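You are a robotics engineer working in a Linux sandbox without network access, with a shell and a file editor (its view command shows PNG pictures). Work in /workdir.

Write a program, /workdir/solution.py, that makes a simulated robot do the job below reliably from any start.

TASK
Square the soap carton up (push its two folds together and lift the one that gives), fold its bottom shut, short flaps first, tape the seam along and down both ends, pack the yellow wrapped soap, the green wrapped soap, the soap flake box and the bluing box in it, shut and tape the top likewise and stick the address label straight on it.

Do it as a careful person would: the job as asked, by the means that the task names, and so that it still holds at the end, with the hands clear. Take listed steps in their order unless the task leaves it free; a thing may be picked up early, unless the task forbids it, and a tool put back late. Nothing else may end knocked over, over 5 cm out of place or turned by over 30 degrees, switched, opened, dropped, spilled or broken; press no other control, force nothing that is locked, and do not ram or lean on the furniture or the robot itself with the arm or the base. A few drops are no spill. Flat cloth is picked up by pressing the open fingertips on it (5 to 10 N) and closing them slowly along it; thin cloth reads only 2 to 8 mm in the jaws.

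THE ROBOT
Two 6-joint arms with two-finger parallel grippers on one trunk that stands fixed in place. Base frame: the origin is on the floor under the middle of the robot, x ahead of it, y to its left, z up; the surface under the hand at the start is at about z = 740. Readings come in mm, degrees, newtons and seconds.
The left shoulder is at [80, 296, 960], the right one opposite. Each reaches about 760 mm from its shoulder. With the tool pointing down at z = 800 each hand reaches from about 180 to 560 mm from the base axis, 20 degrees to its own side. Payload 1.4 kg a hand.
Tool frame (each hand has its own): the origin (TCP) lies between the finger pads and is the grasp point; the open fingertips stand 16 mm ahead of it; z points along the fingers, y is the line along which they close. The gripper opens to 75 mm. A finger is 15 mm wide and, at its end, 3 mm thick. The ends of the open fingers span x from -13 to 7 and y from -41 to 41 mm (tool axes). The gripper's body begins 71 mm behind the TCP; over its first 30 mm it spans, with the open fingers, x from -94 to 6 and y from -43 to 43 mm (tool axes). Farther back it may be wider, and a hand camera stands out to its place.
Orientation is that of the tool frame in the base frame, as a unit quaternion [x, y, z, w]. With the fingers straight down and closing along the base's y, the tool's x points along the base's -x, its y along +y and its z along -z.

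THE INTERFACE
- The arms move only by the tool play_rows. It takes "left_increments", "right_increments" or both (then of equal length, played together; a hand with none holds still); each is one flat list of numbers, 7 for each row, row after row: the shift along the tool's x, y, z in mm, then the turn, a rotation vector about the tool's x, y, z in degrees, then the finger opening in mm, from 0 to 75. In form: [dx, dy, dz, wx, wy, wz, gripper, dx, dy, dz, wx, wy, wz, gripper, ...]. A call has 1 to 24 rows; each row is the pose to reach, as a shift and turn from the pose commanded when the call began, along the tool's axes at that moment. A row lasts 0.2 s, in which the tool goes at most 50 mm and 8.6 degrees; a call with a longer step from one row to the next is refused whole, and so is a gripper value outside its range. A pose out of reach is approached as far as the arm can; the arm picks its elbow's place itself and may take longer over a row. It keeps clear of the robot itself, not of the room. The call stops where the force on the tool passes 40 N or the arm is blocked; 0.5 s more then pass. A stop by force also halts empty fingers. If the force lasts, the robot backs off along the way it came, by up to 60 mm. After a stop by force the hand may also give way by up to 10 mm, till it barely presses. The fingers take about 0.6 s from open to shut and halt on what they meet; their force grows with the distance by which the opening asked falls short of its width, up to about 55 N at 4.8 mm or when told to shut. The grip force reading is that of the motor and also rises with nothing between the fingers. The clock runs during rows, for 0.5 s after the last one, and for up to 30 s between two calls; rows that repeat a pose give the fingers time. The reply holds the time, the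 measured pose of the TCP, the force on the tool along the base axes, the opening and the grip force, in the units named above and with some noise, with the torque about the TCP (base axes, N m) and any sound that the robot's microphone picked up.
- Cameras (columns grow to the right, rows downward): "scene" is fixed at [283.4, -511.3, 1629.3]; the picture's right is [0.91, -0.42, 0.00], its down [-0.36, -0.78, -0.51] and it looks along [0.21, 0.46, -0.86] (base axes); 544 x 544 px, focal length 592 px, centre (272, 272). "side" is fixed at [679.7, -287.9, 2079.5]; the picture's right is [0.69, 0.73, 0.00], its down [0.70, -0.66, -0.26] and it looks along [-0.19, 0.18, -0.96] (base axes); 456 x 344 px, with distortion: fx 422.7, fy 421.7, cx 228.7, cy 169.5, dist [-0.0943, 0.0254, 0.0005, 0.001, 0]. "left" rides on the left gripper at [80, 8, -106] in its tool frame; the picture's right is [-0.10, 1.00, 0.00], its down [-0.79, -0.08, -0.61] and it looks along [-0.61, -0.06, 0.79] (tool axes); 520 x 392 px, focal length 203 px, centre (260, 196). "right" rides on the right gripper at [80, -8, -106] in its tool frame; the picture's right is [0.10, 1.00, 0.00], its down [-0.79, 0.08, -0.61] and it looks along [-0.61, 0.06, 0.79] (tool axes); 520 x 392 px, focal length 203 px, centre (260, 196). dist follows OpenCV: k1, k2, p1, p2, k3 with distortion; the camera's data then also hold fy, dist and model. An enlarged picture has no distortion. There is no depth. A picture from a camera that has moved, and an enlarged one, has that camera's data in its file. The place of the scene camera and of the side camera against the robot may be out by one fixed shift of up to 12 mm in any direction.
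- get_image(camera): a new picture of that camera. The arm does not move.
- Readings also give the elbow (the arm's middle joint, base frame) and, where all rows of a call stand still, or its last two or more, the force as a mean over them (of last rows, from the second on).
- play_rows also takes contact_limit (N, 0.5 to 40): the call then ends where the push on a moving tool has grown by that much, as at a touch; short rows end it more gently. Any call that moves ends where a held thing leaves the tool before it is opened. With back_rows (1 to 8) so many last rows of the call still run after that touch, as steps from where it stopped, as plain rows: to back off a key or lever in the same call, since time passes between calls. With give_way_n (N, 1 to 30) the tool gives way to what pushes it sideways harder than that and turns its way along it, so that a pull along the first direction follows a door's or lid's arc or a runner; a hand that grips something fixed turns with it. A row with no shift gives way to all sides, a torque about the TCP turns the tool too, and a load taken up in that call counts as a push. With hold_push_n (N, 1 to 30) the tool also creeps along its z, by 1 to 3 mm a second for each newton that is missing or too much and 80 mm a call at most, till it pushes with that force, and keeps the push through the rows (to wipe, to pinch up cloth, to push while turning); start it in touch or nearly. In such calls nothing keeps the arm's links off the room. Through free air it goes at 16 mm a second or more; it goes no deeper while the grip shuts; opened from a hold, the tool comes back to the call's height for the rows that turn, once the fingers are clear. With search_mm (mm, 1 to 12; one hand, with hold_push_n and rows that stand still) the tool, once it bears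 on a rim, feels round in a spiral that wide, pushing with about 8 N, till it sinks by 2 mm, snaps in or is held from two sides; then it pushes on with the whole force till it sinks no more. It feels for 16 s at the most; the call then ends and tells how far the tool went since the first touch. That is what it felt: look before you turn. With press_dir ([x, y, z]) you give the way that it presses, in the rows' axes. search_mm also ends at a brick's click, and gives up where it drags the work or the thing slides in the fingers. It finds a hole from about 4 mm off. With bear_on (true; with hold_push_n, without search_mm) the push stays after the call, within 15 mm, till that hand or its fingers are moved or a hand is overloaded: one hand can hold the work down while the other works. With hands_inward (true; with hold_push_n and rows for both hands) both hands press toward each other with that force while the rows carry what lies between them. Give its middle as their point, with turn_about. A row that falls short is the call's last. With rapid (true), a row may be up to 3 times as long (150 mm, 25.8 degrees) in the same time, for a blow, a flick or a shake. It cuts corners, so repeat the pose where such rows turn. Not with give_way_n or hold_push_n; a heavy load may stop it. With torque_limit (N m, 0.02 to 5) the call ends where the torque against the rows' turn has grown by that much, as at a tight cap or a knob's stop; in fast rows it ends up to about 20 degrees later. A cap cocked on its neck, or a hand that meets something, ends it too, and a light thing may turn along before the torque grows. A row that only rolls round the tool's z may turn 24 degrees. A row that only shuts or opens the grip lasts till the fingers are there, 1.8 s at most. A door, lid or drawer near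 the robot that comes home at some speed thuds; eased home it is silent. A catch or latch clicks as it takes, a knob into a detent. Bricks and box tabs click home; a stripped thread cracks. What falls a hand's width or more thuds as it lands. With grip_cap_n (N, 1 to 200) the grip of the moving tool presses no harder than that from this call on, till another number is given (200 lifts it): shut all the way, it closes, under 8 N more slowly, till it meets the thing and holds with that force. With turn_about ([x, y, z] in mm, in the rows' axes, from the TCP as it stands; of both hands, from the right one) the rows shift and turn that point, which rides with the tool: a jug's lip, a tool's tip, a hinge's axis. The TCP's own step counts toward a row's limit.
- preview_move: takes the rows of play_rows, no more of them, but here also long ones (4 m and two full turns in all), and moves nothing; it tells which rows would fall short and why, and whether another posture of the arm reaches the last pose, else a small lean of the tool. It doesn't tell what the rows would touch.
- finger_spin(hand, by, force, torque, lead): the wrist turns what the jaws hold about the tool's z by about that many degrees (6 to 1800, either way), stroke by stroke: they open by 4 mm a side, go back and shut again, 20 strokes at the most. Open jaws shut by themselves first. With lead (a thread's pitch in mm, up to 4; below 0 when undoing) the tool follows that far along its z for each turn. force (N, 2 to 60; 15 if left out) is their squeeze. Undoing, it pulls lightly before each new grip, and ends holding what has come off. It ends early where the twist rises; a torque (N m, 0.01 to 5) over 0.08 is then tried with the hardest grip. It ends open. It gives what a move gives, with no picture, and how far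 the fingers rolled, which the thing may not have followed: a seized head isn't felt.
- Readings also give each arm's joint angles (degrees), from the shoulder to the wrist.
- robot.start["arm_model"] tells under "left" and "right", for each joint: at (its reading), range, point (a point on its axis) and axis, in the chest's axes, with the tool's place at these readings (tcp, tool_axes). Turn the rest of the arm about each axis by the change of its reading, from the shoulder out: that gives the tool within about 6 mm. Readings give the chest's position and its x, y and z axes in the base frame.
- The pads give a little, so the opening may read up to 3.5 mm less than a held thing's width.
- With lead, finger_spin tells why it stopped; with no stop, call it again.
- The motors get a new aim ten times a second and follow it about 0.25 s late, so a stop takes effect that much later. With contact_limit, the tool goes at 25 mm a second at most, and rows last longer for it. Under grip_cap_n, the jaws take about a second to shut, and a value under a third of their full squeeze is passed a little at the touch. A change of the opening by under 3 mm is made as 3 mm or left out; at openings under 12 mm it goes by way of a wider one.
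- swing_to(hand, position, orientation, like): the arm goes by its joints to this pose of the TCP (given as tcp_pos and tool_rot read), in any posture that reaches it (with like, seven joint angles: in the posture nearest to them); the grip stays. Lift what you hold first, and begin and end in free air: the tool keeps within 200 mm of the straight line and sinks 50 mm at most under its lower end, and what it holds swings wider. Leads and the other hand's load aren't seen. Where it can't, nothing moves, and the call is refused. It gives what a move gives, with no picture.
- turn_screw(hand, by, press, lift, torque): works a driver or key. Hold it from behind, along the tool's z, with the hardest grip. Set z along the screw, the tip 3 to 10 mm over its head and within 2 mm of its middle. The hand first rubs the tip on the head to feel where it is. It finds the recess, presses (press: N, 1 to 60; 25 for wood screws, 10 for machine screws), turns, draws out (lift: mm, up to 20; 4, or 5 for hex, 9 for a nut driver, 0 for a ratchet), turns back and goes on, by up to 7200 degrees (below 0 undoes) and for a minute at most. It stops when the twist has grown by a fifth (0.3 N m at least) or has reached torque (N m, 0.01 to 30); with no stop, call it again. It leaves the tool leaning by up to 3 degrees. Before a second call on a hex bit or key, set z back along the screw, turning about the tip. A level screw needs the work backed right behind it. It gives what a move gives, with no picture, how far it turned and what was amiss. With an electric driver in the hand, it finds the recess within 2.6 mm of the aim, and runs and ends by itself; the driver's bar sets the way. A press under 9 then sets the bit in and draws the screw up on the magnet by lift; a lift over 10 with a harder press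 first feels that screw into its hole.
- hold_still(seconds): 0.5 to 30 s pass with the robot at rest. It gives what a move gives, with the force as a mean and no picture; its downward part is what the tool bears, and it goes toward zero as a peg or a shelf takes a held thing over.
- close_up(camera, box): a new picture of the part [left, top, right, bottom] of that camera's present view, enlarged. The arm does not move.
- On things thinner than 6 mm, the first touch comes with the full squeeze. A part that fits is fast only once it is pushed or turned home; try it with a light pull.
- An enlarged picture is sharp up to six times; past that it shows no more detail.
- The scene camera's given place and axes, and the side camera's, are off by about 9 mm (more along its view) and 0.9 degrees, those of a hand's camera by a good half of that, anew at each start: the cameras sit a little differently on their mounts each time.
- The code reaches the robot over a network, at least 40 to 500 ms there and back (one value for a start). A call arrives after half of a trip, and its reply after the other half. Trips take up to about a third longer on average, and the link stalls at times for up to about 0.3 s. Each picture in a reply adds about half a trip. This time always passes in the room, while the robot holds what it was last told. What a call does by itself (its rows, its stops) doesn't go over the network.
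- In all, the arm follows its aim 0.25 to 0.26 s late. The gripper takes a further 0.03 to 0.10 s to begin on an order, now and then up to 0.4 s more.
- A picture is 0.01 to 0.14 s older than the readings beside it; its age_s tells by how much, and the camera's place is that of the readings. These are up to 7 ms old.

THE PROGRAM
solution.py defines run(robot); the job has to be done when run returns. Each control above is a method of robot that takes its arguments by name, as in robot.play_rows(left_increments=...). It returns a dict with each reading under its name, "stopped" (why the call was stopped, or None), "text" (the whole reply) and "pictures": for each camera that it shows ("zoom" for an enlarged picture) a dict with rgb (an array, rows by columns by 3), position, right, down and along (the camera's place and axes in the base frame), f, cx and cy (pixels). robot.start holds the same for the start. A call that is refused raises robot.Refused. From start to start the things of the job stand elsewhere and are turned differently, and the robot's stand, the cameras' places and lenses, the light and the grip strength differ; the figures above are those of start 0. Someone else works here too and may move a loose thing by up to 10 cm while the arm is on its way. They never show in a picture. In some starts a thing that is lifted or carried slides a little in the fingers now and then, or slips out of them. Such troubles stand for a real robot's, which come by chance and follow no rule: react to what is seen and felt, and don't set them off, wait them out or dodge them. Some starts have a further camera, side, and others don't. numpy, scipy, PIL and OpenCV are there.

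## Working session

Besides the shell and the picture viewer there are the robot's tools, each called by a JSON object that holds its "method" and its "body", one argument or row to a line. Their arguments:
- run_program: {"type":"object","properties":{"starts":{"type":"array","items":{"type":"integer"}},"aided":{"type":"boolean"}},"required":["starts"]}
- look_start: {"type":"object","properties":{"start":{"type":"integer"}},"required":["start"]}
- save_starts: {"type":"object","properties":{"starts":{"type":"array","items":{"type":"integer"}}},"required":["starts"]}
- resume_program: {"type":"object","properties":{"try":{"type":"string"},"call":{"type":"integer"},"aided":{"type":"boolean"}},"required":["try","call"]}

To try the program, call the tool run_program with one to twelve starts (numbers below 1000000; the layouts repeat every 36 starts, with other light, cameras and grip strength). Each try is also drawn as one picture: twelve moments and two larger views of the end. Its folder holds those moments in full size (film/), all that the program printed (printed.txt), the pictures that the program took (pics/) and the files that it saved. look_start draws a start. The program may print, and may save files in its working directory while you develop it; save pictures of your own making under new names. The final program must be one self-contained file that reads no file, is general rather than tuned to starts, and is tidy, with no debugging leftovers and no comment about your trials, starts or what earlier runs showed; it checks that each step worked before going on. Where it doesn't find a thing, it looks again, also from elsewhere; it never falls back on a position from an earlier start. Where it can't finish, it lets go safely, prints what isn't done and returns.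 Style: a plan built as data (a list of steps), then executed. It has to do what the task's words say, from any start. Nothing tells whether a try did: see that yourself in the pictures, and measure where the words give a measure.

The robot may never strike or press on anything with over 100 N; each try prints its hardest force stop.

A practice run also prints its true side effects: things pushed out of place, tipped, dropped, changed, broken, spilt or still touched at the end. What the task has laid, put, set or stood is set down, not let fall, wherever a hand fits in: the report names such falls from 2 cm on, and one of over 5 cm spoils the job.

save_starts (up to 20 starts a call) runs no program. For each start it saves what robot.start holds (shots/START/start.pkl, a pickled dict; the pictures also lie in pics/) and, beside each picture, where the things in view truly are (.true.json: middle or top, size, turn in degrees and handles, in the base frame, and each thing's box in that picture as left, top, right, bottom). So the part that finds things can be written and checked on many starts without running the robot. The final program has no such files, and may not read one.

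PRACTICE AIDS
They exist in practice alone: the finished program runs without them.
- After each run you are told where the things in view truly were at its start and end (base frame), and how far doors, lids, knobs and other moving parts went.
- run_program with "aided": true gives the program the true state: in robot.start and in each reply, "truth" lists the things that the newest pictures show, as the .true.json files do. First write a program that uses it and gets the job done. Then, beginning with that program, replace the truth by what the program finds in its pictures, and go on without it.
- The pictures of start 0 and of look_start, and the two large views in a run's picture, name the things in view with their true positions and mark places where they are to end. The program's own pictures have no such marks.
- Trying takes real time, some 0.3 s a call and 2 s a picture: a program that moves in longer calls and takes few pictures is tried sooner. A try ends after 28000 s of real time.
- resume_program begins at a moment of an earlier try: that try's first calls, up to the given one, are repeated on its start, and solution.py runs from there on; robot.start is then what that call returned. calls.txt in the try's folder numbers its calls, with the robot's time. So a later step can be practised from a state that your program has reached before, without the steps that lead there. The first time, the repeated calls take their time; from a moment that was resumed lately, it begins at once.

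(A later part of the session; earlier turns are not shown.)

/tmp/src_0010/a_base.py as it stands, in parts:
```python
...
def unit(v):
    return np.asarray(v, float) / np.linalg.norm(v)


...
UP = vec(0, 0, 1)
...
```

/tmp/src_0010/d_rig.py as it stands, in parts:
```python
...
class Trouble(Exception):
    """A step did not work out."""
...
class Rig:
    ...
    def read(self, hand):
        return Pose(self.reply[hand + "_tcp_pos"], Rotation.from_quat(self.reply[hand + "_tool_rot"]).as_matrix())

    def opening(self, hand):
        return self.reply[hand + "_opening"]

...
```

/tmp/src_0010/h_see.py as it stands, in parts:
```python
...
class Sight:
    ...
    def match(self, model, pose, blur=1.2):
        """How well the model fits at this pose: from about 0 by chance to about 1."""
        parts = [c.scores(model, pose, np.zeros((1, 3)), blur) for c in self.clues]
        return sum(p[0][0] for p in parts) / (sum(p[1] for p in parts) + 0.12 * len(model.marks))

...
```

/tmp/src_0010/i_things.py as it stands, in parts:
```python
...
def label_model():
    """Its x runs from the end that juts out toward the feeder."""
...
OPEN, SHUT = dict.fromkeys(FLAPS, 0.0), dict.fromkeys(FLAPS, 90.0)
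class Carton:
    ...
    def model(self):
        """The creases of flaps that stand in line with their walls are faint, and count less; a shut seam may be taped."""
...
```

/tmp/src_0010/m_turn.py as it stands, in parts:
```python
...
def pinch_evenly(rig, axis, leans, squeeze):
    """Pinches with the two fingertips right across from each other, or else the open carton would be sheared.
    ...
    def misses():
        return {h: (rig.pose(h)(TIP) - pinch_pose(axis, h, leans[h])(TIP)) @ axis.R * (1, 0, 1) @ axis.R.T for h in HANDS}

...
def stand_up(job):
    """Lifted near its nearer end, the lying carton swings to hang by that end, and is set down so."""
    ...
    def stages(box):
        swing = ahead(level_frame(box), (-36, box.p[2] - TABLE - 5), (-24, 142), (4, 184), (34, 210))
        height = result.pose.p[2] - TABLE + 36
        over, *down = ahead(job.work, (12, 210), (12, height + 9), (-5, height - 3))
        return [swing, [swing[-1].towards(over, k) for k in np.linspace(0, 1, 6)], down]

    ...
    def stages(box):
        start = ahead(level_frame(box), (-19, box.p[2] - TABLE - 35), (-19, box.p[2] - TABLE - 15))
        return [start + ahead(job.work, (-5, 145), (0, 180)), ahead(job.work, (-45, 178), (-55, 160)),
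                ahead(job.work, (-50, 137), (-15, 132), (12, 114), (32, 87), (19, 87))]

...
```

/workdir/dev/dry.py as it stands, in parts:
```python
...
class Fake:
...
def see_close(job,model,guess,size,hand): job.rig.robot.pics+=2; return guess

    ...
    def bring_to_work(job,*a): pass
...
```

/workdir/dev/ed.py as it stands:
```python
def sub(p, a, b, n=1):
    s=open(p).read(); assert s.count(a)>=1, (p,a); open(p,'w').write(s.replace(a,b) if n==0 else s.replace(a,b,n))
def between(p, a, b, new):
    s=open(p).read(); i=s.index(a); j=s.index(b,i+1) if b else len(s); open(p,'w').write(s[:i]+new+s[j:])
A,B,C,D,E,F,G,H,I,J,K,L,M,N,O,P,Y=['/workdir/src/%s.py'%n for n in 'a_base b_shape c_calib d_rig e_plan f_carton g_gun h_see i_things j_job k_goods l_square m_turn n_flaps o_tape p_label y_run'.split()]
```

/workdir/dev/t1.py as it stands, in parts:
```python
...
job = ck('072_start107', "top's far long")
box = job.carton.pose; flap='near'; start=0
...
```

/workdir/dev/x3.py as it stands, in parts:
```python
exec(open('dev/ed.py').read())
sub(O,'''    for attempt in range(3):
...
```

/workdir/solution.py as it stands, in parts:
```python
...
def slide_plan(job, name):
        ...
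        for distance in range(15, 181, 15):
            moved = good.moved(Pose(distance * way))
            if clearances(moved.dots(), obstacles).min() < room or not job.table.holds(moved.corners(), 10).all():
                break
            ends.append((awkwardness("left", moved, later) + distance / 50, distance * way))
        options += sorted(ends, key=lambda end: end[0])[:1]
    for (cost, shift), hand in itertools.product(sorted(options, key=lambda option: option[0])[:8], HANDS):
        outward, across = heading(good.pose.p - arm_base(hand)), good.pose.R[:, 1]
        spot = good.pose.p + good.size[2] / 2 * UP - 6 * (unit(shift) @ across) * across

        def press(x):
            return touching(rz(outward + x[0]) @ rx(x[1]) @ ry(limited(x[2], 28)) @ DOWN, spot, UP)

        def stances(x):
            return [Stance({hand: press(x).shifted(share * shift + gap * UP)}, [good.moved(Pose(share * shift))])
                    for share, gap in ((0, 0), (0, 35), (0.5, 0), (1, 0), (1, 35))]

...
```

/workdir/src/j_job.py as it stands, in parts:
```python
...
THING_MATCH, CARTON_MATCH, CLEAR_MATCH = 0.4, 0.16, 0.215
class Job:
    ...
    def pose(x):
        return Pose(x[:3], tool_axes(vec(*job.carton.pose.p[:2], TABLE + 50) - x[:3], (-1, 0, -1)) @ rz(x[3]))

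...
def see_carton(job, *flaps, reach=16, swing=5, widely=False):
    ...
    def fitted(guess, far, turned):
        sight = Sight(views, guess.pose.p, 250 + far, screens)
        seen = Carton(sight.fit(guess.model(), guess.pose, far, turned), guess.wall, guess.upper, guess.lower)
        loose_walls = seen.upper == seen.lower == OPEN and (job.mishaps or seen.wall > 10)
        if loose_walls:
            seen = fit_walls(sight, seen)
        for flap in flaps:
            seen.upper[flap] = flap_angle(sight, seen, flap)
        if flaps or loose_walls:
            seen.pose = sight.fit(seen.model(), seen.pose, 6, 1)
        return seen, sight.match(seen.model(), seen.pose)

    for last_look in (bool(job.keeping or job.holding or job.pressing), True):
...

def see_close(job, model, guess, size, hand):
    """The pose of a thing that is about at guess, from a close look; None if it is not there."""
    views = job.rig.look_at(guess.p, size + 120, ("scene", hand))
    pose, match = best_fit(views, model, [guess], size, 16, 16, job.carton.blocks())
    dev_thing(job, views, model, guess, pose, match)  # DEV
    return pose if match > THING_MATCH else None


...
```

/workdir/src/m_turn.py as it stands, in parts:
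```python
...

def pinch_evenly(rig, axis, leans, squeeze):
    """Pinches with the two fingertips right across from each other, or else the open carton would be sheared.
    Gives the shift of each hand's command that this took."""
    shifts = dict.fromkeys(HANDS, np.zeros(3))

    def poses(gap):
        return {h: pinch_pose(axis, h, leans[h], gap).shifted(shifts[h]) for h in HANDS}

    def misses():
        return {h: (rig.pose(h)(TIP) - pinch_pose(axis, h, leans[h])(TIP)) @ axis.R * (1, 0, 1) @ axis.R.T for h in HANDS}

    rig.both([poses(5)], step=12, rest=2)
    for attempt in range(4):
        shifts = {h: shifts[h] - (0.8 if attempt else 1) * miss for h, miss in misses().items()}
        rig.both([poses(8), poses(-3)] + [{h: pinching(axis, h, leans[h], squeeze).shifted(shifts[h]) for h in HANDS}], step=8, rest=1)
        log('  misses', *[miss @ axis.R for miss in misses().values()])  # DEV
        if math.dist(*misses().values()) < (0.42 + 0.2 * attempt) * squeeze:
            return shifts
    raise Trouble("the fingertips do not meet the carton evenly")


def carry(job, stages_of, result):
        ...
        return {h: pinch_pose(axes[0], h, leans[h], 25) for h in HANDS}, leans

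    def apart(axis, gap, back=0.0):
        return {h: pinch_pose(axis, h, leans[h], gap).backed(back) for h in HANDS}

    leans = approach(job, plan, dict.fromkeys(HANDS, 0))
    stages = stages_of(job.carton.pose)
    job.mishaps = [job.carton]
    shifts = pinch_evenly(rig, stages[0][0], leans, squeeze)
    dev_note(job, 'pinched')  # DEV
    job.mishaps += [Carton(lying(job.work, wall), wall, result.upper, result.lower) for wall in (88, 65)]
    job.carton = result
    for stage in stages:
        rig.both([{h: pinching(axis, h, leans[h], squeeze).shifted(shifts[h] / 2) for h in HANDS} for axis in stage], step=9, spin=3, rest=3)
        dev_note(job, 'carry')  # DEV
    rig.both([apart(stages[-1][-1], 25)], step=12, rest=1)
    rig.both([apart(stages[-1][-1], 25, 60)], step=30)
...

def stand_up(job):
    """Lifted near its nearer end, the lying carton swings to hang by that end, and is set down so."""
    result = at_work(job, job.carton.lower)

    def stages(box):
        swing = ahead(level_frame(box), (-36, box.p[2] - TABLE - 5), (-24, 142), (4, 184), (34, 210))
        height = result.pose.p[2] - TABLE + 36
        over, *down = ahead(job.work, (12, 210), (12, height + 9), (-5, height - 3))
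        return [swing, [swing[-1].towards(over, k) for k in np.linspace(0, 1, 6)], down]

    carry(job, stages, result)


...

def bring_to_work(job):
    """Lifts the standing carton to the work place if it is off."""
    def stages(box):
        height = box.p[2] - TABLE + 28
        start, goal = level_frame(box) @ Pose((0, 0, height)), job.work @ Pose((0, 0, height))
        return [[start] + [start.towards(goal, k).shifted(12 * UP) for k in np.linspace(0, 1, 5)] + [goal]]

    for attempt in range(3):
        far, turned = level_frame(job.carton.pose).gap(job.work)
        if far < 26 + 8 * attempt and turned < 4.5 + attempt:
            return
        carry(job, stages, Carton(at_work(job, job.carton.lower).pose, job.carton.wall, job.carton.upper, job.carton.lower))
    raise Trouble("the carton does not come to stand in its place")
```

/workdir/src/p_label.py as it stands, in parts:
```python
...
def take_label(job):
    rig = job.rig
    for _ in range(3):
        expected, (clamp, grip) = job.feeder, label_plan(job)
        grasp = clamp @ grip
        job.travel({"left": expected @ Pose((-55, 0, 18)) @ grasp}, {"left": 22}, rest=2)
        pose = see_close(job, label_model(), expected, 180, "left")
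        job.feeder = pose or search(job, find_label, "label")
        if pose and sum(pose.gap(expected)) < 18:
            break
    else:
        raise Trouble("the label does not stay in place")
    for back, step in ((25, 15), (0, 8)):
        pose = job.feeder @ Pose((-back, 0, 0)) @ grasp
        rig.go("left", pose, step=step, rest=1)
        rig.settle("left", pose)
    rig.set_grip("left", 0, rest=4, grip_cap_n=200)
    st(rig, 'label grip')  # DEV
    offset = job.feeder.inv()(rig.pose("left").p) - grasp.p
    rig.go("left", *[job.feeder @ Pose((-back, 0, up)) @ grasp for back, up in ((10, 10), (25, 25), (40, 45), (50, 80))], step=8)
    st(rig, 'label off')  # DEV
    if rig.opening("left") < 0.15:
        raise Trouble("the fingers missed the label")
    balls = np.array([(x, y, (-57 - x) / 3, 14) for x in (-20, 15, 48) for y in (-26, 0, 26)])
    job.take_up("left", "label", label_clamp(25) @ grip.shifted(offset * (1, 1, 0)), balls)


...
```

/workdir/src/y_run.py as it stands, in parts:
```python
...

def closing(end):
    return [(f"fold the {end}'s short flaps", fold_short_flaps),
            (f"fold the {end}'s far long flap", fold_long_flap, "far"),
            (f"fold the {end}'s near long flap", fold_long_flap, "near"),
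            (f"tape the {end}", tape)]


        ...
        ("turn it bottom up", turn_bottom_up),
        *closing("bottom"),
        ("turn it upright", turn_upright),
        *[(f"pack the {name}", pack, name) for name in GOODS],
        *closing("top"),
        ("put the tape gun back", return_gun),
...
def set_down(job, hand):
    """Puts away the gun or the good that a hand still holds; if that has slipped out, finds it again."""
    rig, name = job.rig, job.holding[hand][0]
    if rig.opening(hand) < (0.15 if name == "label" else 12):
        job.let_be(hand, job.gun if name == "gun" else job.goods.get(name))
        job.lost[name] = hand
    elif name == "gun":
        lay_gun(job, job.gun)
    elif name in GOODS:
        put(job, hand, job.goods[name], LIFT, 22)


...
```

```bash
cd /workdir && cp -r src /tmp/src_0120 && cat > /tmp/e.py <<'EOF'
exec(open('dev/ed.py').read())
# label
sub(P, '''    if rig.opening("left") < 0.15:
        raise Trouble("the fingers missed the label")''', '''    if rig.opening("left") < 0.15 and see_close(job, label_model(), job.feeder, 180, "left", THING_MATCH + 0.1):
        raise Trouble("the fingers missed the label")''')
sub(J, 'def see_close(job, model, guess, size, hand):', 'def see_close(job, model, guess, size, hand, least=THING_MATCH):')
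sub(J, 'return pose if match > THING_MATCH else None', 'return pose if match > least else None')
sub(Y, '''    if rig.opening(hand) < (0.15 if name == "label" else 12):''', '''    if name != "label" and rig.opening(hand) < 12:''')
# shut carton
sub(J, '        return seen, sight.match(seen.model(), seen.pose)\n', '        return seen, sight.match(seen.model(), seen.pose) * (1.5 if seen.upper == seen.lower == SHUT else 1)\n')
# slide
sub(K, 'spot = good.pose.p + good.size[2] / 2 * UP - 6 * (unit(shift) @ across) * across', 'spot = good.pose.p + good.size[2] / 2 * UP - (good.size[1] / 2 - 11) * (unit(shift) @ across) * across')
# pinch
sub(M, 'def pinch_evenly(rig, axis, leans, squeeze):', 'def pinch_evenly(rig, box, axis, leans, squeeze):')
sub(M, '''        if math.dist(*misses().values()) < (0.42 + 0.2 * attempt) * squeeze:''', '''        uneven = np.subtract(*misses().values()) @ box.R * (1, 0, 0.4)
        if np.linalg.norm(uneven) < (0.42 + 0.2 * attempt) * squeeze:''')
sub(M, 'pinch_evenly(rig, stages[0][0], leans, squeeze)', 'pinch_evenly(rig, job.carton.pose, stages[0][0], leans, squeeze)')
sub(M, '''        stand_up(job)
    bring_to_work(job)


def turn_upright''', '''        stand_up(job)
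    bring_to_work(job, 42, 16)


def turn_upright''')
sub(M, '''def bring_to_work(job):
    """Lifts the standing carton to the work place if it is off."""''', '''def bring_to_work(job, near=26, straight=5.5):
    """Lifts the standing carton to the work place if it is off by more than so many mm or degrees."""''')
sub(M, 'if far < 26 + 8 * attempt and turned < 4.5 + attempt:', 'if far < near + 8 * attempt and turned < straight + attempt:')
sub(Y, '''def closing(end):
    return [(f"fold the {end}'s short flaps", fold_short_flaps),
            (f"fold the {end}'s far long flap", fold_long_flap, "far"),''', '''def closing(end):
    return [(f"fold the {end}'s far long flap", fold_long_flap, "far"),''')
sub(Y, '''        *closing("bottom"),''', '''        ("fold the bottom's short flaps", fold_short_flaps),
        ("set the carton in its place", bring_to_work),
        *closing("bottom"),''')
sub(Y, '''        *closing("top"),''', '''        ("fold the top's short flaps", fold_short_flaps),
        *closing("top"),''')
EOF
python3 /tmp/e.py && cat src/f_carton.py && cat dev/opt.py && cat dev/dbg.py | sed -n 1,200p
```

```text
# ---------------------------------------------------------------- the carton

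BOARD, FLAP = 3.5, 86.0
HALF_LENGTH, HALF_WIDTH, SHORT_HINGE, LONG_HINGE = 121.75, 86.75, 47.0, 50.5
FLAPS = {"left": (0, 1), "right": (0, -1), "far": (1, 0), "near": (-1, 0)}


def flap_frame(box, flap, angle):
    """Frame on the hinge of an upper flap: x out of its outer face, z up the flap. box is the frame
    of the standing carton: in the middle of its walls, y along the seam to the left, z up."""
    x, y = FLAPS[flap]
    return box @ Pose((x * HALF_WIDTH, y * HALF_LENGTH, LONG_HINGE if x else SHORT_HINGE),
                      rz(heading((x, y))) @ ry(-angle))


def carton_blocks(box, angles, solid=True):
    """The standing carton as blocks: its walls down to the table, and the upper flaps at these angles."""
    depth = box.p[2] - TABLE
    blocks = [Block(flap_frame(box, f, a) @ Pose((0, 0, FLAP / 2)), (BOARD, 233 if FLAPS[f][0] else 163, FLAP))
              for f, a in angles.items()]
    if solid:
        return blocks + [Block(box @ Pose((0, 0, (SHORT_HINGE - depth) / 2)), (177, 247, SHORT_HINGE + depth))]
    return blocks + [Block(flap_frame(box, f, 0) @ Pose((0, 0, -(depth + 50) / 2)),
                           (BOARD, 247 if FLAPS[f][0] else 177, depth + 50)) for f in FLAPS]


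def fingertip(axes, normal, opening=0.0, side=0):
    """The point of a fingertip, in the tool frame, that meets a face with this outward normal."""
    return vec(0.5, side * (opening / 2 + 1), 13.5) - vec(6.5, 1.5, 2.5) * np.tanh(3 * axes.T @ normal)


def touching(axes, point, normal, gap=0.0, opening=0.0, side=0):
    return Pose(point + gap * normal - axes @ fingertip(axes, normal, opening, side), axes)


def on_flap(box, flap, angle, radius, along, axes, gap=0.0, opening=0.0, side=0):
    """The hand with a fingertip on the outer face of a flap; along counts toward the box's x or y."""
    frame = flap_frame(box, flap, angle)
    point = frame((BOARD / 2, 0, radius)) + along * box.R[:, 1 if FLAPS[flap][0] else 0]
    return touching(axes, point, frame.R[:, 0], gap, opening, side)


def flap_push(box, flap, angle, radius):
    """The force that a flap takes, this far from its hinge, on its way to being shut."""
    moment = (290 if FLAPS[flap][0] else 205) * min(1.0, 0.1 + angle / 60)
    return -moment / radius * flap_frame(box, flap, angle).R[:, 0]


def blend(x, at, knots):
    """Numbers between rows of x, which hold at the knots."""
    return np.array([np.interp(at, knots, column) for column in np.reshape(x, (len(knots), -1)).T])
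DEV.stop_on_trouble = 8

# ---- dev helpers
import pickle, time, os, glob, traceback
np.set_printoptions(linewidth=200, suppress=True, precision=1)
LOG = open('log.txt', 'w')
T0 = time.time()
class DEV: now = 0; mine = Pose(); truth = {}; last = 99; stop_on_trouble = 2; troubles = 0; n = 0; notes = True; calls = 0
def log(*a): print(*a, file=LOG, flush=True)
def st(rig, tag=''):
    for h in HANDS:
        P = rig.pose(h); Aim = rig.aim[h]
        log(' ', tag, h[0], 't=%.0f' % rig.reply['time_s'], 'p', P.p, 'err', P.p - Aim.p, turn_of(P.R @ Aim.R.T), 'F', np.array(rig.reply[h + '_ft_force']), 'op', rig.opening(h), 'room %.0f' % rig.room(h, Aim))
def dev_lag(rig, h):
    lag = rig.told[h].gap(rig.read(h))[0]
    if lag > 53: log('   LAG', h[0], '%.0f' % lag, 'F %.1f' % np.linalg.norm(rig.reply[h + '_ft_force']), [f.name for f in traceback.extract_stack() if f.name not in ('follow', 'go', 'both', 'dev_lag')][-1])
def dump(name, x): pickle.dump(x, open(name, 'wb'))
def plain(v): return dict(rgb=v.rgb, camera=v.camera, f=v.f, centre=v.centre, told=(v.told.p, v.told.R), pose=(v.pose.p, v.pose.R), free=v.free, cast=v.cast, joints=getattr(v, 'joints', None))
def unplain(d):
    v = View.__new__(View); v.cast = np.zeros(3); v.__dict__.update(d); v.told = Pose(*d['told']); v.pose = Pose(*d['pose']); return v
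class Spy:
    def __init__(self, robot):
        self._robot = robot; self.start = robot.start; self.Refused = robot.Refused; self.note(robot.start)
    def note(self, r):
        DEV.now = r.get('time_s', DEV.now)
        if not r.get('pictures'): return
        T = r.get('truth') or []
        if isinstance(T, dict): T = T.get('things', T)
        for t in T:
            name = t['name'].replace('soap carton ', '')
            key = (name, tuple(np.round(np.array(t['centre']) / 25))) if name == 'wrapped soap' else (name,)
            DEV.truth[key] = dict(t, name=name, t=DEV.now)
    def __getattr__(self, name):
        def call(**k):
            r = getattr(self._robot, name)(**k); self.note(r); DEV.calls += 1
            return r
        return call
def fresh(age=6.0):
    D = {}
    for t in sorted(DEV.truth.values(), key=lambda t: -t['t']):
        if t['t'] > DEV.now - age:
            t = dict(t); name = t['name']
            if 'centre' in t: t['centre'] = DEV.mine(t['centre'])
            if 'axis' in t: t['axis'] = DEV.mine.R @ t['axis']
            if 'yaw' in t: t['yaw'] = t['yaw'] + heading(DEV.mine.R[:, 0])
            while name in D: name += "'"
            D[name] = t
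    return D
def wall_angle(D):
    a = [t['now'] if 'back' not in k else 180 - t['now'] for k, t in D.items() if k.endswith('wall')]
    return a[0] if a else None
def box_of(D):
    us = [-np.array(t['axis']) for k, t in D.items() if k.endswith('wall')]
    sg = {'front bottom flap': 1, 'front top flap': -1, 'back bottom flap': -1, 'back top flap': 1}
    vs = [s * np.array(D[k]['axis']) for k, s in sg.items() if k in D]
    if not us or not vs: return None
    u = unit(np.mean(us, 0)); v = unit(np.mean(vs, 0)); v = unit(v - u * (u @ v)); R = np.column_stack([u, v, np.cross(u, v)])
    a = wall_angle(D); d = R @ vec(0, -cos(a), sin(a)); n = R @ vec(0, sin(a), cos(a)); w = R[:, 2]
    offs = {'soap carton': -85 * d - 1.75 * w, 'back wall': 85 * d + 1.75 * w, 'left wall': 120 * v + 1.75 * n, 'right wall': -120 * v - 1.75 * n}
    return Pose(np.mean([np.array(D[k]['centre']) - o for k, o in offs.items() if k in D], 0), R)
def carton_truth(D=None):
    D = D or fresh(); K = box_of(D)
    fl = {''.join(w[0] for w in k.split()[:2]): round(t['now']) for k, t in sorted(D.items()) if 'flap' in k and "'" not in k and abs(t['now']) > 1}
    if K is None: return None, 'no truth %s' % fl if fl else ''
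    return K, 'TRUE %s yaw %.1f top %s walls %s %s' % (K.p, heading(K.R[:, 1]) - 90, np.round(K.R[:, 0] * 100).astype(int), wall_angle(D), fl)
def overlay(v, model, pose, size, out=300):
    m = np.array(model.marks); m = m[~hidden(pose.inv()(v.pose.p), m[:, :3], model.blocks)]
    c = v.project(pose(m[:, :3].mean(0))) if len(m) else v.centre; r = size / 2 * v.f / np.linalg.norm(pose.p - v.pose.p); k = out / 2 / r
    im = cv2.warpAffine(v.rgb, np.array([[k, 0, out / 2 - k * c[0]], [0, k, out / 2 - k * c[1]]]), (out, out), flags=cv2.INTER_CUBIC)
    for u, x in zip((v.project(pose(m[:, :3])) - c) * k + out / 2, m):
        if abs(u).max() < 2000: cv2.circle(im, tuple(int(round(a)) for a in u), 1, (0, 255, 255) if x[6] < 0 else (255, 255, 255) if x[7] > 0 else (0, 0, 0), -1)
    return im
def keep(job, kind, views, model, pose, size, **more):
    DEV.n += 1; name = 'v%04d_%s' % (job.rig.reply['time_s'], kind)
    if views:
        cv2.imwrite(name + '.png', np.hstack([overlay(v, model, pose, size) for v in views[:3]])[..., ::-1])
        pdump(name + '.pkl', dict(views=[plain(v) for v in views], pose=pose, truth=fresh(), obstacles=job.obstacles('carton')[len(job.clutter):], **more))
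    return name
def nearest(D, names, p):
    c = [t for t in D.values() if t['name'] in names]
    return min(c, key=lambda t: np.linalg.norm(t['centre'] - p)) if c else None
GOOD_NAMES = ('wrapped soap', 'soap flake box', 'bluing box')
def dev_survey(job, views):
    D = fresh(999); pairs = []
    for p, names in [(g.pose.p, GOOD_NAMES) for g in job.goods.values()] + [(job.feeder.p, ('address label',)), (job.gun((-141.5, 50.5, 0)), ('red tape gun',)), (job.carton.front().p, ('soap carton',))]:
        t = nearest(D, names, p)
        if t and np.linalg.norm((t['centre'] - p)[:2]) < 25: pairs.append((t['centre'][:2], p[:2]))
    log('  table', job.table.near, job.table.left, 'carton', job.carton.front().p, '%.1f' % heading(job.carton.front().R[:, 0]), 'gun', job.gun.p, '%.0f' % heading(job.gun.R[:, 0]), 'label', job.feeder.p, {k[:5]: g.pose.p[:2].round().tolist() for k, g in job.goods.items()})
    if len(pairs) > 2:
        a, b = map(np.array, zip(*pairs)); ca, cb = a.mean(0), b.mean(0); A, B = a - ca, b - cb
        ang = math.degrees(math.atan2((A[:, 0] * B[:, 1] - A[:, 1] * B[:, 0]).sum(), (A * B).sum()))
        DEV.mine = Pose(np.r_[cb, 0] - rz(ang) @ np.r_[ca, 0], rz(ang))
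        log('  frame', DEV.mine.p, '%.2f' % ang, 'resid', np.linalg.norm(DEV.mine(np.c_[a, 0 * a[:, 0]])[:, :2] - b, axis=1))
def dev_carton(job, views, seen, match, flaps):
    name = keep(job, 'carton', views, seen.model(), seen.pose, 480, before=job.carton, seen=seen, flaps=flaps)
    K, text = carton_truth(); yaw = heading(seen.pose.R[:, 1]) - 90
    err = 'err %s %.1f' % (seen.pose.p - K.p, wrap(yaw - heading(K.R[:, 1]) + 90)) if K else ''
    log('  %s m=%.2f' % (name, match), ''.join(v.camera[0] for v in views), seen.pose.p, '%.1f' % yaw, 'moved %.0f %.1f' % job.carton.pose.gap(seen.pose), 'wall %.0f' % seen.wall if seen.lies() else '', {f: int(seen.upper[f]) for f in flaps} or '', err, text)
def dev_thing(job, views, model, guess, pose, match):
    size = 2.2 * np.linalg.norm(model.marks[:, :3], axis=1).max() + 40
    name = keep(job, 'thing', views, model, pose, size, guess=guess, marks=model.marks, blocks=model.blocks, spacing=model.spacing, carton=job.carton); D = fresh(); err = ''
    if size > 350: P, names, yaw0 = pose @ Pose(-ROLL) @ Pose((-141.5, 50.5, 0)), ('red tape gun',), 0
    elif size > 220: P, names, yaw0 = pose, ('address label',), 90
    else: P, names, yaw0 = pose, GOOD_NAMES, 0
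    t = nearest(D, names, P.p)
    if t: err = '%s err %s %.1f tilt %s' % (t['name'], P.p - t['centre'], wrap(heading(P.R[:, 0]) - t['yaw'] - yaw0, 180), t.get('tilt'))
    log('  %s m=%.2f' % (name, match), ''.join(v.camera[0] for v in views), pose.p, 'moved %.0f %.1f' % guess.gap(pose), err)
def dev_shot(job, size=520):
    if DEV.notes and job.carton: job.rig.look_at(job.carton.pose.p, size, ('scene',)); return True
def dev_note(job, tag):
    st(job.rig, tag)
    if dev_shot(job): log('   ', tag, carton_truth(fresh(0.5))[1])
def dev_gun(job, tag):
    rig = job.rig; box = job.carton.pose; G = box.inv() @ rig.pose('right') @ job.holding['right'][1].inv()
    text = ''
    if tag in ('ready', 'mid', 'bottom', 'c0', 'c1', 'c2', 'cut') and dev_shot(job, 600):
        t = fresh(0.5).get('red tape gun'); text = carton_truth(fresh(0.5))[1]
        if t: text = 'gun err %s ' % (G((-141.5, 50.5, 0)) - box.inv()(t['centre'])) + text
    log('  gun', tag, 't=%.0f' % rig.reply['time_s'], G.p - (0, 0, 52.25), 'op', rig.opening('right'), ''.join(w[0] for w in rig.heard), text.split(' top ')[0])
class _P(pickle.Pickler):
    def persistent_id(self, o):
        if isinstance(o, type) and globals().get(o.__name__) is o and o.__name__ not in ('Rotation',): return ('c', o.__name__)
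        if o is self.robot: return ('r',)
class _U(pickle.Unpickler):
    def persistent_load(self, pid): return globals()[pid[1]] if pid[0] == 'c' else self.robot
def pdump(name, x, robot=_P):
    with open(name, 'wb') as f:
        p = _P(f, 4); p.robot = robot; p.dump(x)
def pload(name, robot=0):
    u = _U(open(name, 'rb')); u.robot = robot; return u.load()
def dev_done(job, number, what):
    rig = job.rig; rig.wait(0.5); r = rig.reply
    pdump('/workdir/dev/ck/%.2f_%d_%d.pkl' % (r['time_s'], r['left_tcp_pos'][0], r['right_tcp_pos'][0]), (what, job, DEV.mine, DEV.calls), rig.robot)
    log('DONE', number, what, 'call', DEV.calls, 't=%.1f real %.0f cpu %.0f' % (r['time_s'], time.time() - T0, time.process_time()))
def dev_start(job):
    robot = Spy(job.rig.robot); job.rig.robot = robot; r = robot.start; DEV.now = r['time_s']
    if r['time_s'] < 1: return job, 0
    def far(f):
        t, a, b = map(float, os.path.basename(f)[:-4].split('_'))
        return 5 * abs(t - r['time_s']) + abs(a - r['left_tcp_pos'][0]) + abs(b - r['right_tcp_pos'][0]) - os.path.getmtime(f) * 1e-9
    f = min(glob.glob('/workdir/dev/ck/*.pkl'), key=far); what, old, DEV.mine, DEV.calls = pload(f, robot); log('RESTORED', what, f)
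    job.__dict__.update(old.__dict__); job.rig.reply = r
    return job, [p[0] for p in PLAN].index(what) + 1
def dev_step(job, number, first, what):
    if first <= number <= DEV.last: log('---', number, what); return True
class Enough(BaseException): pass
def dev_trouble(job, what, trouble):
    log('TROUBLE', what, trouble, [(f.name, f.lineno) for f in traceback.extract_tb(trouble.__traceback__)][1:]); st(job.rig)
    try: dev_shot(job, 800)
    except Exception: pass
    DEV.troubles += 1
    if DEV.troubles >= DEV.stop_on_trouble: raise Enough()
_Rig_init = Rig.__init__
def _init(self, robot):
    if 'scene' not in robot.start.get('pictures', {}): robot = type('R', (), dict(start=dict(robot.start, pictures={'scene': dict(rgb=np.zeros((8, 8, 3), np.uint8), f=1, cx=1, cy=1, position=(0, 0, 0), right=(1, 0, 0), down=(0, 1, 0), along=(0, 0, 1))}), real=robot))
    _Rig_init(self, robot); self.robot = getattr(robot, 'real', robot) if isinstance(robot, type) else robot
Rig.__init__ = _init
_run = run
def run(robot):
    try: _run(robot)
    except Enough: print('dev: stopped')
    except Exception: log(traceback.format_exc()); raise
```

```bash
cd /workdir && export OMP_NUM_THREADS=1 OPENBLAS_NUM_THREADS=1 && ./mk dev/opt.py && python3 -m pyflakes solution.py 2>/dev/null | head; Q=1 timeout 500 python3 dev/dry.py 15 2>&1 | tail -8 | cut -c1-250
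```

```text
01:14:53
layout 15 sim 352 s, 44 pics, cpu 25 y* s* g s b
```

{"method": "run_program", "body": {
  "starts": [123,124,125,126,127,128,129,130,131,132,133,134],
  "aided": true
}}

```text
start 123: the program ran to its end; ended at 1018 s after 603 calls; force stops 0; side effects: none; picture: runs/074_start123/film.png
truly, at the start (base frame, mm): soap carton middle [542.0, -156.0, 742.0], turned -90.0 degrees; wrapped soap middle [284.0, -6.0, 759.0], turned -105.0 degrees; soap carton inside top [497.0, -156.0, 828.0], turned -90.0 degrees; wrapped soap middle [473.0, 213.0, 759.0], turned -155.0 degrees; soap flake box middle [475.0, 90.0, 759.0], turned 0.0 degrees; bluing box middle [355.0, 265.0, 756.0], turned -11.0 degrees; address label middle [595.0, 145.0, 815.0], turned -90.0 degrees; soap carton left bottom flap middle [452.0, -121.0, 749.0], turned to 0.0 degrees (shut 90.0, open 0.0); soap carton front bottom flap middle [448.0, -156.0, 742.0], turned to 0.0 degrees (shut 90.0, open 0.0); soap carton left wall middle [542.0, -121.0, 749.0], turned to 2.0 degrees (shut 90.0, open 0.0); soap carton back bottom flap middle [449.0, -326.0, 752.0], turned to 0.0 degrees (shut 90.0, open 0.0); soap carton back wall middle [543.0, -326.0, 752.0], turned to 178.0 degrees (shut 90.0, open 0.0); soap carton left top flap middle [632.0, -120.0, 749.0], turned to 0.0 degrees (shut 90.0, open 0.0); soap carton front top flap middle [636.0, -155.0, 742.0], turned to 0.0 degrees (shut 90.0, open 0.0); soap carton back top flap middle [637.0, -325.0, 752.0], turned to 0.0 degrees (shut 90.0, open 0.0); label feeder middle [621.0, 145.0, 777.0], turned -90.0 degrees
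truly, at the end (base frame, mm): soap carton middle [494.0, -143.0, 792.0], turned -53.0 degrees; wrapped soap middle [461.0, -188.0, 765.0], turned -53.0 degrees; soap carton inside top [425.0, -195.0, 748.0], turned -53.0 degrees; wrapped soap middle [404.0, -229.0, 765.0], turned -55.0 degrees; soap flake box middle [464.0, -186.0, 803.0], turned 127.0 degrees; bluing box middle [405.0, -225.0, 800.0], turned 127.0 degrees; address label middle [390.0, -220.0, 845.0], turned -142.0 degrees; soap carton back wall middle [355.0, -248.0, 792.0], turned to 90.1 degrees (shut 90.0, open 0.0); soap carton back top flap middle [390.0, -222.0, 843.0], turned to 90.1 degrees (shut 90.0, open 0.0); soap carton right top flap middle [472.0, -258.0, 839.0], turned to 89.8 degrees (shut 90.0, open 0.0); soap carton back bottom flap middle [390.0, -222.0, 742.0], turned to 90.0 degrees (shut 90.0, open 0.0); soap carton left top flap middle [376.0, -131.0, 828.0], turned to 104.9 degrees (shut 90.0, open 0.0); soap carton right wall middle [498.0, -292.0, 792.0], turned to 89.9 degrees (shut 90.0, open 0.0); soap carton front top flap middle [459.0, -169.0, 843.0], turned to 90.0 degrees (shut 90.0, open 0.0); soap carton left wall middle [351.0, -98.0, 792.0], turned to 89.9 degrees (shut 90.0, open 0.0); soap carton left bottom flap middle [377.0, -132.0, 751.0], turned to 97.6 degrees (shut 90.0, open 0.0)
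truly, parts that move: soap carton left bottom flap turns from 90 (shut) to 0 (open) degrees: 0 at the start, 0 to 172 on the way, 97.6 at the end; soap carton front bottom flap turns from 90 (shut) to 0 (open) degrees: 0 at the start, 0 to 91 on the way, 90 at the end; soap carton left wall turns from 90 (shut) to 0 (open) degrees: 2 at the start, 2 to 135 on the way, 89.9 at the end; soap carton back bottom flap turns from 90 (shut) to 0 (open) degrees: 0 at the start, 0 to 90.7 on the way, 90 at the end; soap carton back wall turns from 90 (shut) to 0 (open) degrees: 178 at the start, 45 to 178 on the way, 90.1 at the end; soap carton left top flap turns from 90 (shut) to 0 (open) degrees: 0 at the start, 0 to 172 on the way, 104.9 at the end; soap carton front top flap turns from 90 (shut) to 0 (open) degrees: 0 at the start, -0.8 to 90.1 on the way, 90 at the end; soap carton back top flap turns from 90 (shut) to 0 (open) degrees: 0 at the start, 0 to 90.3 on the way, 90.1 at the end
The carton is packed, taped and labelled.

start 124: the program ran to its end; ended at 1193 s after 724 calls; force stops 0; side effects: none; picture: runs/074_start124/film.png
truly, at the start (base frame, mm): soap carton middle [436.0, -172.0, 742.0], turned -69.0 degrees; wrapped soap middle [355.0, 176.0, 759.0], turned 92.0 degrees; soap carton inside top [394.0, -188.0, 828.0], turned -69.0 degrees; wrapped soap middle [534.0, 237.0, 759.0], turned -178.0 degrees; soap flake box middle [357.0, 40.0, 759.0], turned 80.0 degrees; bluing box middle [466.0, 113.0, 756.0], turned -9.0 degrees; address label middle [596.0, 57.0, 815.0], turned -91.0 degrees; soap carton left bottom flap middle [339.0, -172.0, 749.0], turned to 0.0 degrees (shut 90.0, open 0.0); soap carton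 front bottom flap middle [348.0, -206.0, 742.0], turned to 0.0 degrees (shut 90.0, open 0.0); soap carton left wall middle [423.0, -140.0, 749.0], turned to 2.0 degrees (shut 90.0, open 0.0); soap carton left top flap middle [507.0, -107.0, 749.0], turned to 0.0 degrees (shut 90.0, open 0.0); soap carton front top flap middle [523.0, -139.0, 742.0], turned to 0.0 degrees (shut 90.0, open 0.0); soap carton back bottom flap middle [409.0, -365.0, 752.0], turned to 0.0 degrees (shut 90.0, open 0.0); label feeder middle [622.0, 57.0, 777.0], turned -91.0 degrees; soap carton back wall middle [497.0, -331.0, 752.0], turned to 178.0 degrees (shut 90.0, open 0.0); soap carton right bottom flap middle [425.0, -396.0, 745.0], turned to -0.0 degrees (shut 90.0, open 0.0)
truly, at the end (base frame, mm): wrapped soap middle [460.0, -169.0, 765.0], turned -47.0 degrees; soap carton inside top [420.0, -180.0, 748.0], turned -48.0 degrees; wrapped soap middle [406.0, -216.0, 765.0], turned -49.0 degrees; soap flake box middle [460.0, -169.0, 803.0], turned -48.0 degrees; bluing box middle [403.0, -214.0, 800.0], turned 133.0 degrees; address label middle [392.0, -211.0, 845.0], turned -138.0 degrees; soap carton back wall middle [358.0, -242.0, 792.0], turned to 91.8 degrees (shut 90.0, open 0.0); soap carton back top flap middle [390.0, -213.0, 843.0], turned to 90.2 degrees (shut 90.0, open 0.0); soap carton right top flap middle [473.0, -241.0, 839.0], turned to 89.9 degrees (shut 90.0, open 0.0); soap carton left top flap middle [369.0, -122.0, 828.0], turned to 104.5 degrees (shut 90.0, open 0.0); soap carton back bottom flap middle [390.0, -213.0, 742.0], turned to 90.0 degrees (shut 90.0, open 0.0); soap carton front top flap middle [452.0, -151.0, 843.0], turned to 90.2 degrees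 (shut 90.0, open 0.0); soap carton right wall middle [502.0, -273.0, 792.0], turned to 88.2 degrees (shut 90.0, open 0.0); soap carton left wall middle [340.0, -91.0, 792.0], turned to 88.2 degrees (shut 90.0, open 0.0); soap carton left bottom flap middle [369.0, -122.0, 751.0], turned to 97.1 degrees (shut 90.0, open 0.0); soap carton front bottom flap middle [452.0, -151.0, 742.0], turned to 90.0 degrees (shut 90.0, open 0.0)
truly, parts that move: soap carton left bottom flap turns from 90 (shut) to 0 (open) degrees: 0 at the start, 0 to 172 on the way, 97.1 at the end; soap carton front bottom flap turns from 90 (shut) to 0 (open) degrees: 0 at the start, -0.1 to 90.6 on the way, 90 at the end; soap carton left wall turns from 90 (shut) to 0 (open) degrees: 2 at the start, 2 to 134.7 on the way, 88.2 at the end; soap carton left top flap turns from 90 (shut) to 0 (open) degrees: 0 at the start, 0 to 172 on the way, 104.5 at the end; soap carton front top flap turns from 90 (shut) to 0 (open) degrees: 0 at the start, -0.9 to 90.3 on the way, 90.2 at the end; soap carton back bottom flap turns from 90 (shut) to 0 (open) degrees: 0 at the start, -0.3 to 90.6 on the way, 90 at the end; soap carton back wall turns from 90 (shut) to 0 (open) degrees: 178 at the start, 45.3 to 178 on the way, 91.8 at the end; soap carton right bottom flap turns from 90 (shut) to 0 (open) degrees: -0 at the start, -0 to 172 on the way, 89.7 at the end
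tape the top: the tape does not run the whole way
tape the top: the tape gun has been moved
The carton is packed, taped and labelled.

start 125: the program ran to its end; ended at 1454 s after 842 calls; force stops 1, the hardest at 40 N; side effects: none; picture: runs/074_start125/film.png
truly, at the start (base frame, mm): soap carton middle [439.0, -228.0, 742.0], turned -90.0 degrees; wrapped soap middle [317.0, -32.0, 759.0], turned 7.0 degrees; soap carton inside top [394.0, -228.0, 828.0], turned -90.0 degrees; wrapped soap middle [517.0, 172.0, 759.0], turned 22.0 degrees; soap flake box middle [452.0, -10.0, 759.0], turned 174.0 degrees; bluing box middle [322.0, 131.0, 756.0], turned 13.0 degrees; address label middle [616.0, -19.0, 815.0], turned -107.0 degrees; soap carton left bottom flap middle [349.0, -192.0, 749.0], turned to 0.0 degrees (shut 90.0, open 0.0); soap carton front bottom flap middle [345.0, -227.0, 742.0], turned to 0.0 degrees (shut 90.0, open 0.0); soap carton left wall middle [439.0, -192.0, 749.0], turned to 2.0 degrees (shut 90.0, open 0.0); soap carton left top flap middle [529.0, -193.0, 749.0], turned to 0.0 degrees (shut 90.0, open 0.0); soap carton back bottom flap middle [345.0, -397.0, 752.0], turned to 0.0 degrees (shut 90.0, open 0.0); soap carton front top flap middle [533.0, -228.0, 742.0], turned to 0.0 degrees (shut 90.0, open 0.0); soap carton back wall middle [439.0, -397.0, 752.0], turned to 178.0 degrees (shut 90.0, open 0.0); soap carton back top flap middle [532.0, -398.0, 752.0], turned to 0.0 degrees (shut 90.0, open 0.0); label feeder middle [640.0, -27.0, 777.0], turned -107.0 degrees
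truly, at the end (base frame, mm): soap carton middle [497.0, -113.0, 792.0], turned -51.0 degrees; wrapped soap middle [467.0, -156.0, 765.0], turned -51.0 degrees; soap carton inside top [430.0, -168.0, 748.0], turned -51.0 degrees; wrapped soap middle [415.0, -197.0, 765.0], turned -50.0 degrees; soap flake box middle [468.0, -157.0, 803.0], turned 127.0 degrees; bluing box middle [406.0, -198.0, 800.0], turned 128.0 degrees; address label middle [539.0, 55.0, 740.0], turned -82.0 degrees; soap carton back wall middle [361.0, -221.0, 792.0], turned to 89.6 degrees (shut 90.0, open 0.0); soap carton back top flap middle [395.0, -194.0, 843.0], turned to 90.2 degrees (shut 90.0, open 0.0); soap carton right top flap middle [479.0, -228.0, 839.0], turned to 90.0 degrees (shut 90.0, open 0.0); soap carton back bottom flap middle [395.0, -194.0, 742.0], turned to 90.0 degrees (shut 90.0, open 0.0); soap carton left top flap middle [379.0, -105.0, 828.0], turned to 104.7 degrees (shut 90.0, open 0.0); soap carton right wall middle [506.0, -262.0, 792.0], turned to 90.4 degrees (shut 90.0, open 0.0); soap carton front top flap middle [464.0, -140.0, 843.0], turned to 90.2 degrees (shut 90.0, open 0.0); soap carton left wall middle [353.0, -72.0, 792.0], turned to 90.4 degrees (shut 90.0, open 0.0); soap carton left bottom flap middle [379.0, -106.0, 751.0], turned to 97.7 degrees (shut 90.0, open 0.0)
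truly, parts that move: soap carton left bottom flap turns from 90 (shut) to 0 (open) degrees: 0 at the start, 0 to 172 on the way, 97.7 at the end; soap carton front bottom flap turns from 90 (shut) to 0 (open) degrees: 0 at the start, -0.2 to 90.9 on the way, 90 at the end; soap carton left wall turns from 90 (shut) to 0 (open) degrees: 2 at the start, 2 to 135 on the way, 90.4 at the end; soap carton left top flap turns from 90 (shut) to 0 (open) degrees: 0 at the start, 0 to 172 on the way, 104.7 at the end; soap carton back bottom flap turns from 90 (shut) to 0 (open) degrees: 0 at the start, -0.9 to 90.8 on the way, 90 at the end; soap carton front top flap turns from 90 (shut) to 0 (open) degrees: 0 at the start, -0.5 to 90.3 on the way, 90.2 at the end; soap carton back wall turns from 90 (shut) to 0 (open) degrees: 178 at the start, 45 to 178 on the way, 89.6 at the end; soap carton back top flap turns from 90 (shut) to 0 (open) degrees: 0 at the start, -0.3 to 90.3 on the way, 90.2 at the end
pack the bluing box: stopped: stopped in row 4 (left hand): the held thing left the tool; the commanded pose is now the measured one
stick the label on: stopped: stopped in row 1 (left hand): the force on the tool passed its limit at 40 N (the readings are from after the stop); the commanded pose is now the measured one
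stick the label on: the label does not stay in place
stick the label on: the label does not stay in place
stick the label on: the label does not stay in place
Not done: stick the label on; check the label

start 126: the program ran to its end; ended at 1006 s after 593 calls; force stops 0; side effects: none; picture: runs/074_start126/film.png
truly, at the start (base frame, mm): soap carton middle [499.0, -187.0, 742.0], turned -88.0 degrees; wrapped soap middle [400.0, 96.0, 759.0], turned -40.0 degrees; soap carton inside top [454.0, -188.0, 828.0], turned -88.0 degrees; wrapped soap middle [477.0, 1.0, 759.0], turned -178.0 degrees; soap flake box middle [527.0, 155.0, 759.0], turned -148.0 degrees; bluing box middle [400.0, 210.0, 756.0], turned 156.0 degrees; address label middle [653.0, 83.0, 815.0], turned -96.0 degrees; soap carton left bottom flap middle [407.0, -155.0, 749.0], turned to 0.0 degrees (shut 90.0, open 0.0); soap carton front bottom flap middle [405.0, -190.0, 742.0], turned to 0.0 degrees (shut 90.0, open 0.0); soap carton left wall middle [497.0, -151.0, 749.0], turned to 2.0 degrees (shut 90.0, open 0.0); soap carton back bottom flap middle [412.0, -360.0, 752.0], turned to 0.0 degrees (shut 90.0, open 0.0); soap carton back wall middle [506.0, -356.0, 752.0], turned to 178.0 degrees (shut 90.0, open 0.0); soap carton left top flap middle [587.0, -148.0, 749.0], turned to 0.0 degrees (shut 90.0, open 0.0); soap carton front top flap middle [592.0, -183.0, 742.0], turned to 0.0 degrees (shut 90.0, open 0.0); soap carton back top flap middle [600.0, -352.0, 752.0], turned to 0.0 degrees (shut 90.0, open 0.0)
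truly, at the end (base frame, mm): soap carton middle [498.0, -117.0, 792.0], turned -55.0 degrees; wrapped soap middle [466.0, -166.0, 765.0], turned -53.0 degrees; wrapped soap middle [409.0, -203.0, 765.0], turned -55.0 degrees; soap flake box middle [468.0, -158.0, 803.0], turned -55.0 degrees; bluing box middle [408.0, -201.0, 800.0], turned -52.0 degrees; address label middle [396.0, -198.0, 845.0], turned -145.0 degrees; soap carton back wall middle [360.0, -223.0, 792.0], turned to 92.3 degrees (shut 90.0, open 0.0); soap carton back top flap middle [395.0, -198.0, 843.0], turned to 90.0 degrees (shut 90.0, open 0.0); soap carton right top flap middle [473.0, -235.0, 839.0], turned to 89.7 degrees (shut 90.0, open 0.0); soap carton back bottom flap middle [395.0, -198.0, 742.0], turned to 90.0 degrees (shut 90.0, open 0.0); soap carton right wall middle [499.0, -270.0, 792.0], turned to 87.7 degrees (shut 90.0, open 0.0); soap carton left top flap middle [384.0, -104.0, 828.0], turned to 104.8 degrees (shut 90.0, open 0.0); soap carton front top flap middle [463.0, -142.0, 843.0], turned to 90.0 degrees (shut 90.0, open 0.0); soap carton left wall middle [359.0, -70.0, 792.0], turned to 87.7 degrees (shut 90.0, open 0.0); soap carton left bottom flap middle [385.0, -104.0, 751.0], turned to 97.7 degrees (shut 90.0, open 0.0); soap carton front bottom flap middle [463.0, -142.0, 742.0], turned to 90.0 degrees (shut 90.0, open 0.0)
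truly, parts that move: soap carton left bottom flap turns from 90 (shut) to 0 (open) degrees: 0 at the start, 0 to 172 on the way, 97.7 at the end; soap carton front bottom flap turns from 90 (shut) to 0 (open) degrees: 0 at the start, -1.5 to 90.6 on the way, 90 at the end; soap carton left wall turns from 90 (shut) to 0 (open) degrees: 2 at the start, 2 to 134.1 on the way, 87.7 at the end; soap carton back bottom flap turns from 90 (shut) to 0 (open) degrees: 0 at the start, -2.2 to 90.5 on the way, 90 at the end; soap carton back wall turns from 90 (shut) to 0 (open) degrees: 178 at the start, 45.9 to 178 on the way, 92.3 at the end; soap carton left top flap turns from 90 (shut) to 0 (open) degrees: 0 at the start, 0 to 172 on the way, 104.8 at the end; soap carton front top flap turns from 90 (shut) to 0 (open) degrees: 0 at the start, -0.8 to 90.1 on the way, 90 at the end; soap carton back top flap turns from 90 (shut) to 0 (open) degrees: 0 at the start, -3.3 to 90.3 on the way, 90 at the end
The carton is packed, taped and labelled.

start 127: the program ran to its end; ended at 793 s after 355 calls; force stops 0; side effects: none; picture: runs/074_start127/film.png
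truly, at the start (base frame, mm): soap carton middle [538.0, -284.0, 742.0], turned -79.0 degrees; wrapped soap middle [372.0, -88.0, 759.0], turned -118.0 degrees; soap carton inside top [494.0, -292.0, 828.0], turned -79.0 degrees; wrapped soap middle [599.0, 85.0, 759.0], turned 28.0 degrees; soap flake box middle [505.0, -91.0, 759.0], turned 171.0 degrees; bluing box middle [400.0, 58.0, 756.0], turned 41.0 degrees; address label middle [681.0, -48.0, 815.0], turned -110.0 degrees; soap carton left bottom flap middle [443.0, -266.0, 749.0], turned to 0.0 degrees (shut 90.0, open 0.0); soap carton front bottom flap middle [445.0, -301.0, 742.0], turned to 0.0 degrees (shut 90.0, open 0.0); soap carton left wall middle [531.0, -250.0, 749.0], turned to 2.0 degrees (shut 90.0, open 0.0); soap carton back bottom flap middle [476.0, -468.0, 752.0], turned to 0.0 degrees (shut 90.0, open 0.0); soap carton back wall middle [569.0, -451.0, 752.0], turned to 178.0 degrees (shut 90.0, open 0.0); soap carton left top flap middle [620.0, -233.0, 749.0], turned to 0.0 degrees (shut 90.0, open 0.0); soap carton front top flap middle [630.0, -267.0, 742.0], turned to 0.0 degrees (shut 90.0, open 0.0); soap carton back top flap middle [661.0, -434.0, 752.0], turned to 0.0 degrees (shut 90.0, open 0.0)
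truly, at the end (base frame, mm): soap carton middle [398.0, -115.0, 876.0], turned -41.0 degrees; wrapped soap middle [414.0, 165.0, 759.0], turned -21.0 degrees; soap carton inside top [454.0, -49.0, 921.0], turned -41.0 degrees; wrapped soap middle [599.0, 85.0, 759.0], turned 28.0 degrees; soap flake box middle [535.0, 180.0, 759.0], turned 79.0 degrees; bluing box middle [387.0, 96.0, 756.0], turned 31.0 degrees; address label middle [681.0, -48.0, 815.0], turned -110.0 degrees; soap carton left bottom flap middle [395.0, -1.0, 912.0], turned to 104.8 degrees (shut 90.0, open 0.0); soap carton back bottom flap middle [493.0, -14.0, 953.0], turned to 52.5 degrees (shut 90.0, open 0.0); soap carton front bottom flap middle [420.0, -89.0, 953.0], turned to 53.7 degrees (shut 90.0, open 0.0); soap carton left wall middle [364.0, 28.0, 876.0], turned to 87.7 degrees (shut 90.0, open 0.0); soap carton back wall middle [516.0, 12.0, 876.0], turned to 92.3 degrees (shut 90.0, open 0.0); soap carton front top flap middle [398.0, -115.0, 783.0], turned to -0.3 degrees (shut 90.0, open 0.0); soap carton right bottom flap middle [519.0, -103.0, 912.0], turned to 105.0 degrees (shut 90.0, open 0.0); soap carton left top flap middle [365.0, 27.0, 787.0], turned to 0.8 degrees (shut 90.0, open 0.0); soap carton right wall middle [549.0, -131.0, 876.0], turned to 87.7 degrees (shut 90.0, open 0.0)
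truly, parts that move: soap carton left bottom flap turns from 90 (shut) to 0 (open) degrees: 0 at the start, 0 to 172 on the way, 104.8 at the end; soap carton front bottom flap turns from 90 (shut) to 0 (open) degrees: 0 at the start, -1 to 90.7 on the way, 53.7 at the end; soap carton left wall turns from 90 (shut) to 0 (open) degrees: 2 at the start, 2 to 135 on the way, 87.7 at the end; soap carton back bottom flap turns from 90 (shut) to 0 (open) degrees: 0 at the start, -0.7 to 89 on the way, 52.5 at the end; soap carton back wall turns from 90 (shut) to 0 (open) degrees: 178 at the start, 45 to 178 on the way, 92.3 at the end; soap carton left top flap turns from 90 (shut) to 0 (open) degrees: 0 at the start, 0 to 0.8 on the way, 0.8 at the end; soap carton front top flap turns from 90 (shut) to 0 (open) degrees: 0 at the start, -0.3 to 1.3 on the way, -0.3 at the end; soap carton back top flap turns from 90 (shut) to 0 (open) degrees: 0 at the start, 0 to 2.1 on the way, 2.1 at the end
fold the bottom's short flaps: a short flap has sprung back
tape the bottom: stopped: stopped in row 5 (right hand): the held thing left the tool; the commanded pose is now the measured one
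tape the bottom: the long flaps do not go down
tape the bottom: the long flaps do not go down
tape the bottom: the long flaps do not go down
Not done: tape the bottom; turn it upright; pack the yellow wrapped soap; pack the green wrapped soap; pack the soap flake box; pack the bluing box; fold the top's short flaps; fold the top's far long flap; fold the top's near long flap; tape the top; put the tape gun back; stick the label on; check the label

start 128: the program ran to its end; ended at 626 s after 312 calls; force stops 0; side effects: none; picture: runs/074_start128/film.png
truly, at the start (base frame, mm): soap carton middle [516.0, -168.0, 742.0], turned -94.0 degrees; wrapped soap middle [420.0, 37.0, 759.0], turned -86.0 degrees; soap carton inside top [471.0, -165.0, 828.0], turned -94.0 degrees; wrapped soap middle [359.0, 154.0, 759.0], turned 96.0 degrees; soap flake box middle [525.0, 40.0, 759.0], turned 0.0 degrees; bluing box middle [446.0, 178.0, 756.0], turned -59.0 degrees; address label middle [645.0, 95.0, 815.0], turned -90.0 degrees; soap carton left bottom flap middle [429.0, -127.0, 749.0], turned to 0.0 degrees (shut 90.0, open 0.0); soap carton front bottom flap middle [422.0, -161.0, 742.0], turned to 0.0 degrees (shut 90.0, open 0.0); soap carton back bottom flap middle [411.0, -331.0, 752.0], turned to 0.0 degrees (shut 90.0, open 0.0); soap carton left wall middle [518.0, -133.0, 749.0], turned to 2.0 degrees (shut 90.0, open 0.0); soap carton right bottom flap middle [413.0, -366.0, 745.0], turned to -0.0 degrees (shut 90.0, open 0.0); soap carton back wall middle [505.0, -337.0, 752.0], turned to 178.0 degrees (shut 90.0, open 0.0); soap carton right wall middle [502.0, -372.0, 745.0], turned to 2.0 degrees (shut 90.0, open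 0.0); soap carton left top flap middle [608.0, -139.0, 749.0], turned to 0.0 degrees (shut 90.0, open 0.0); soap carton front top flap middle [610.0, -174.0, 742.0], turned to 0.0 degrees (shut 90.0, open 0.0)
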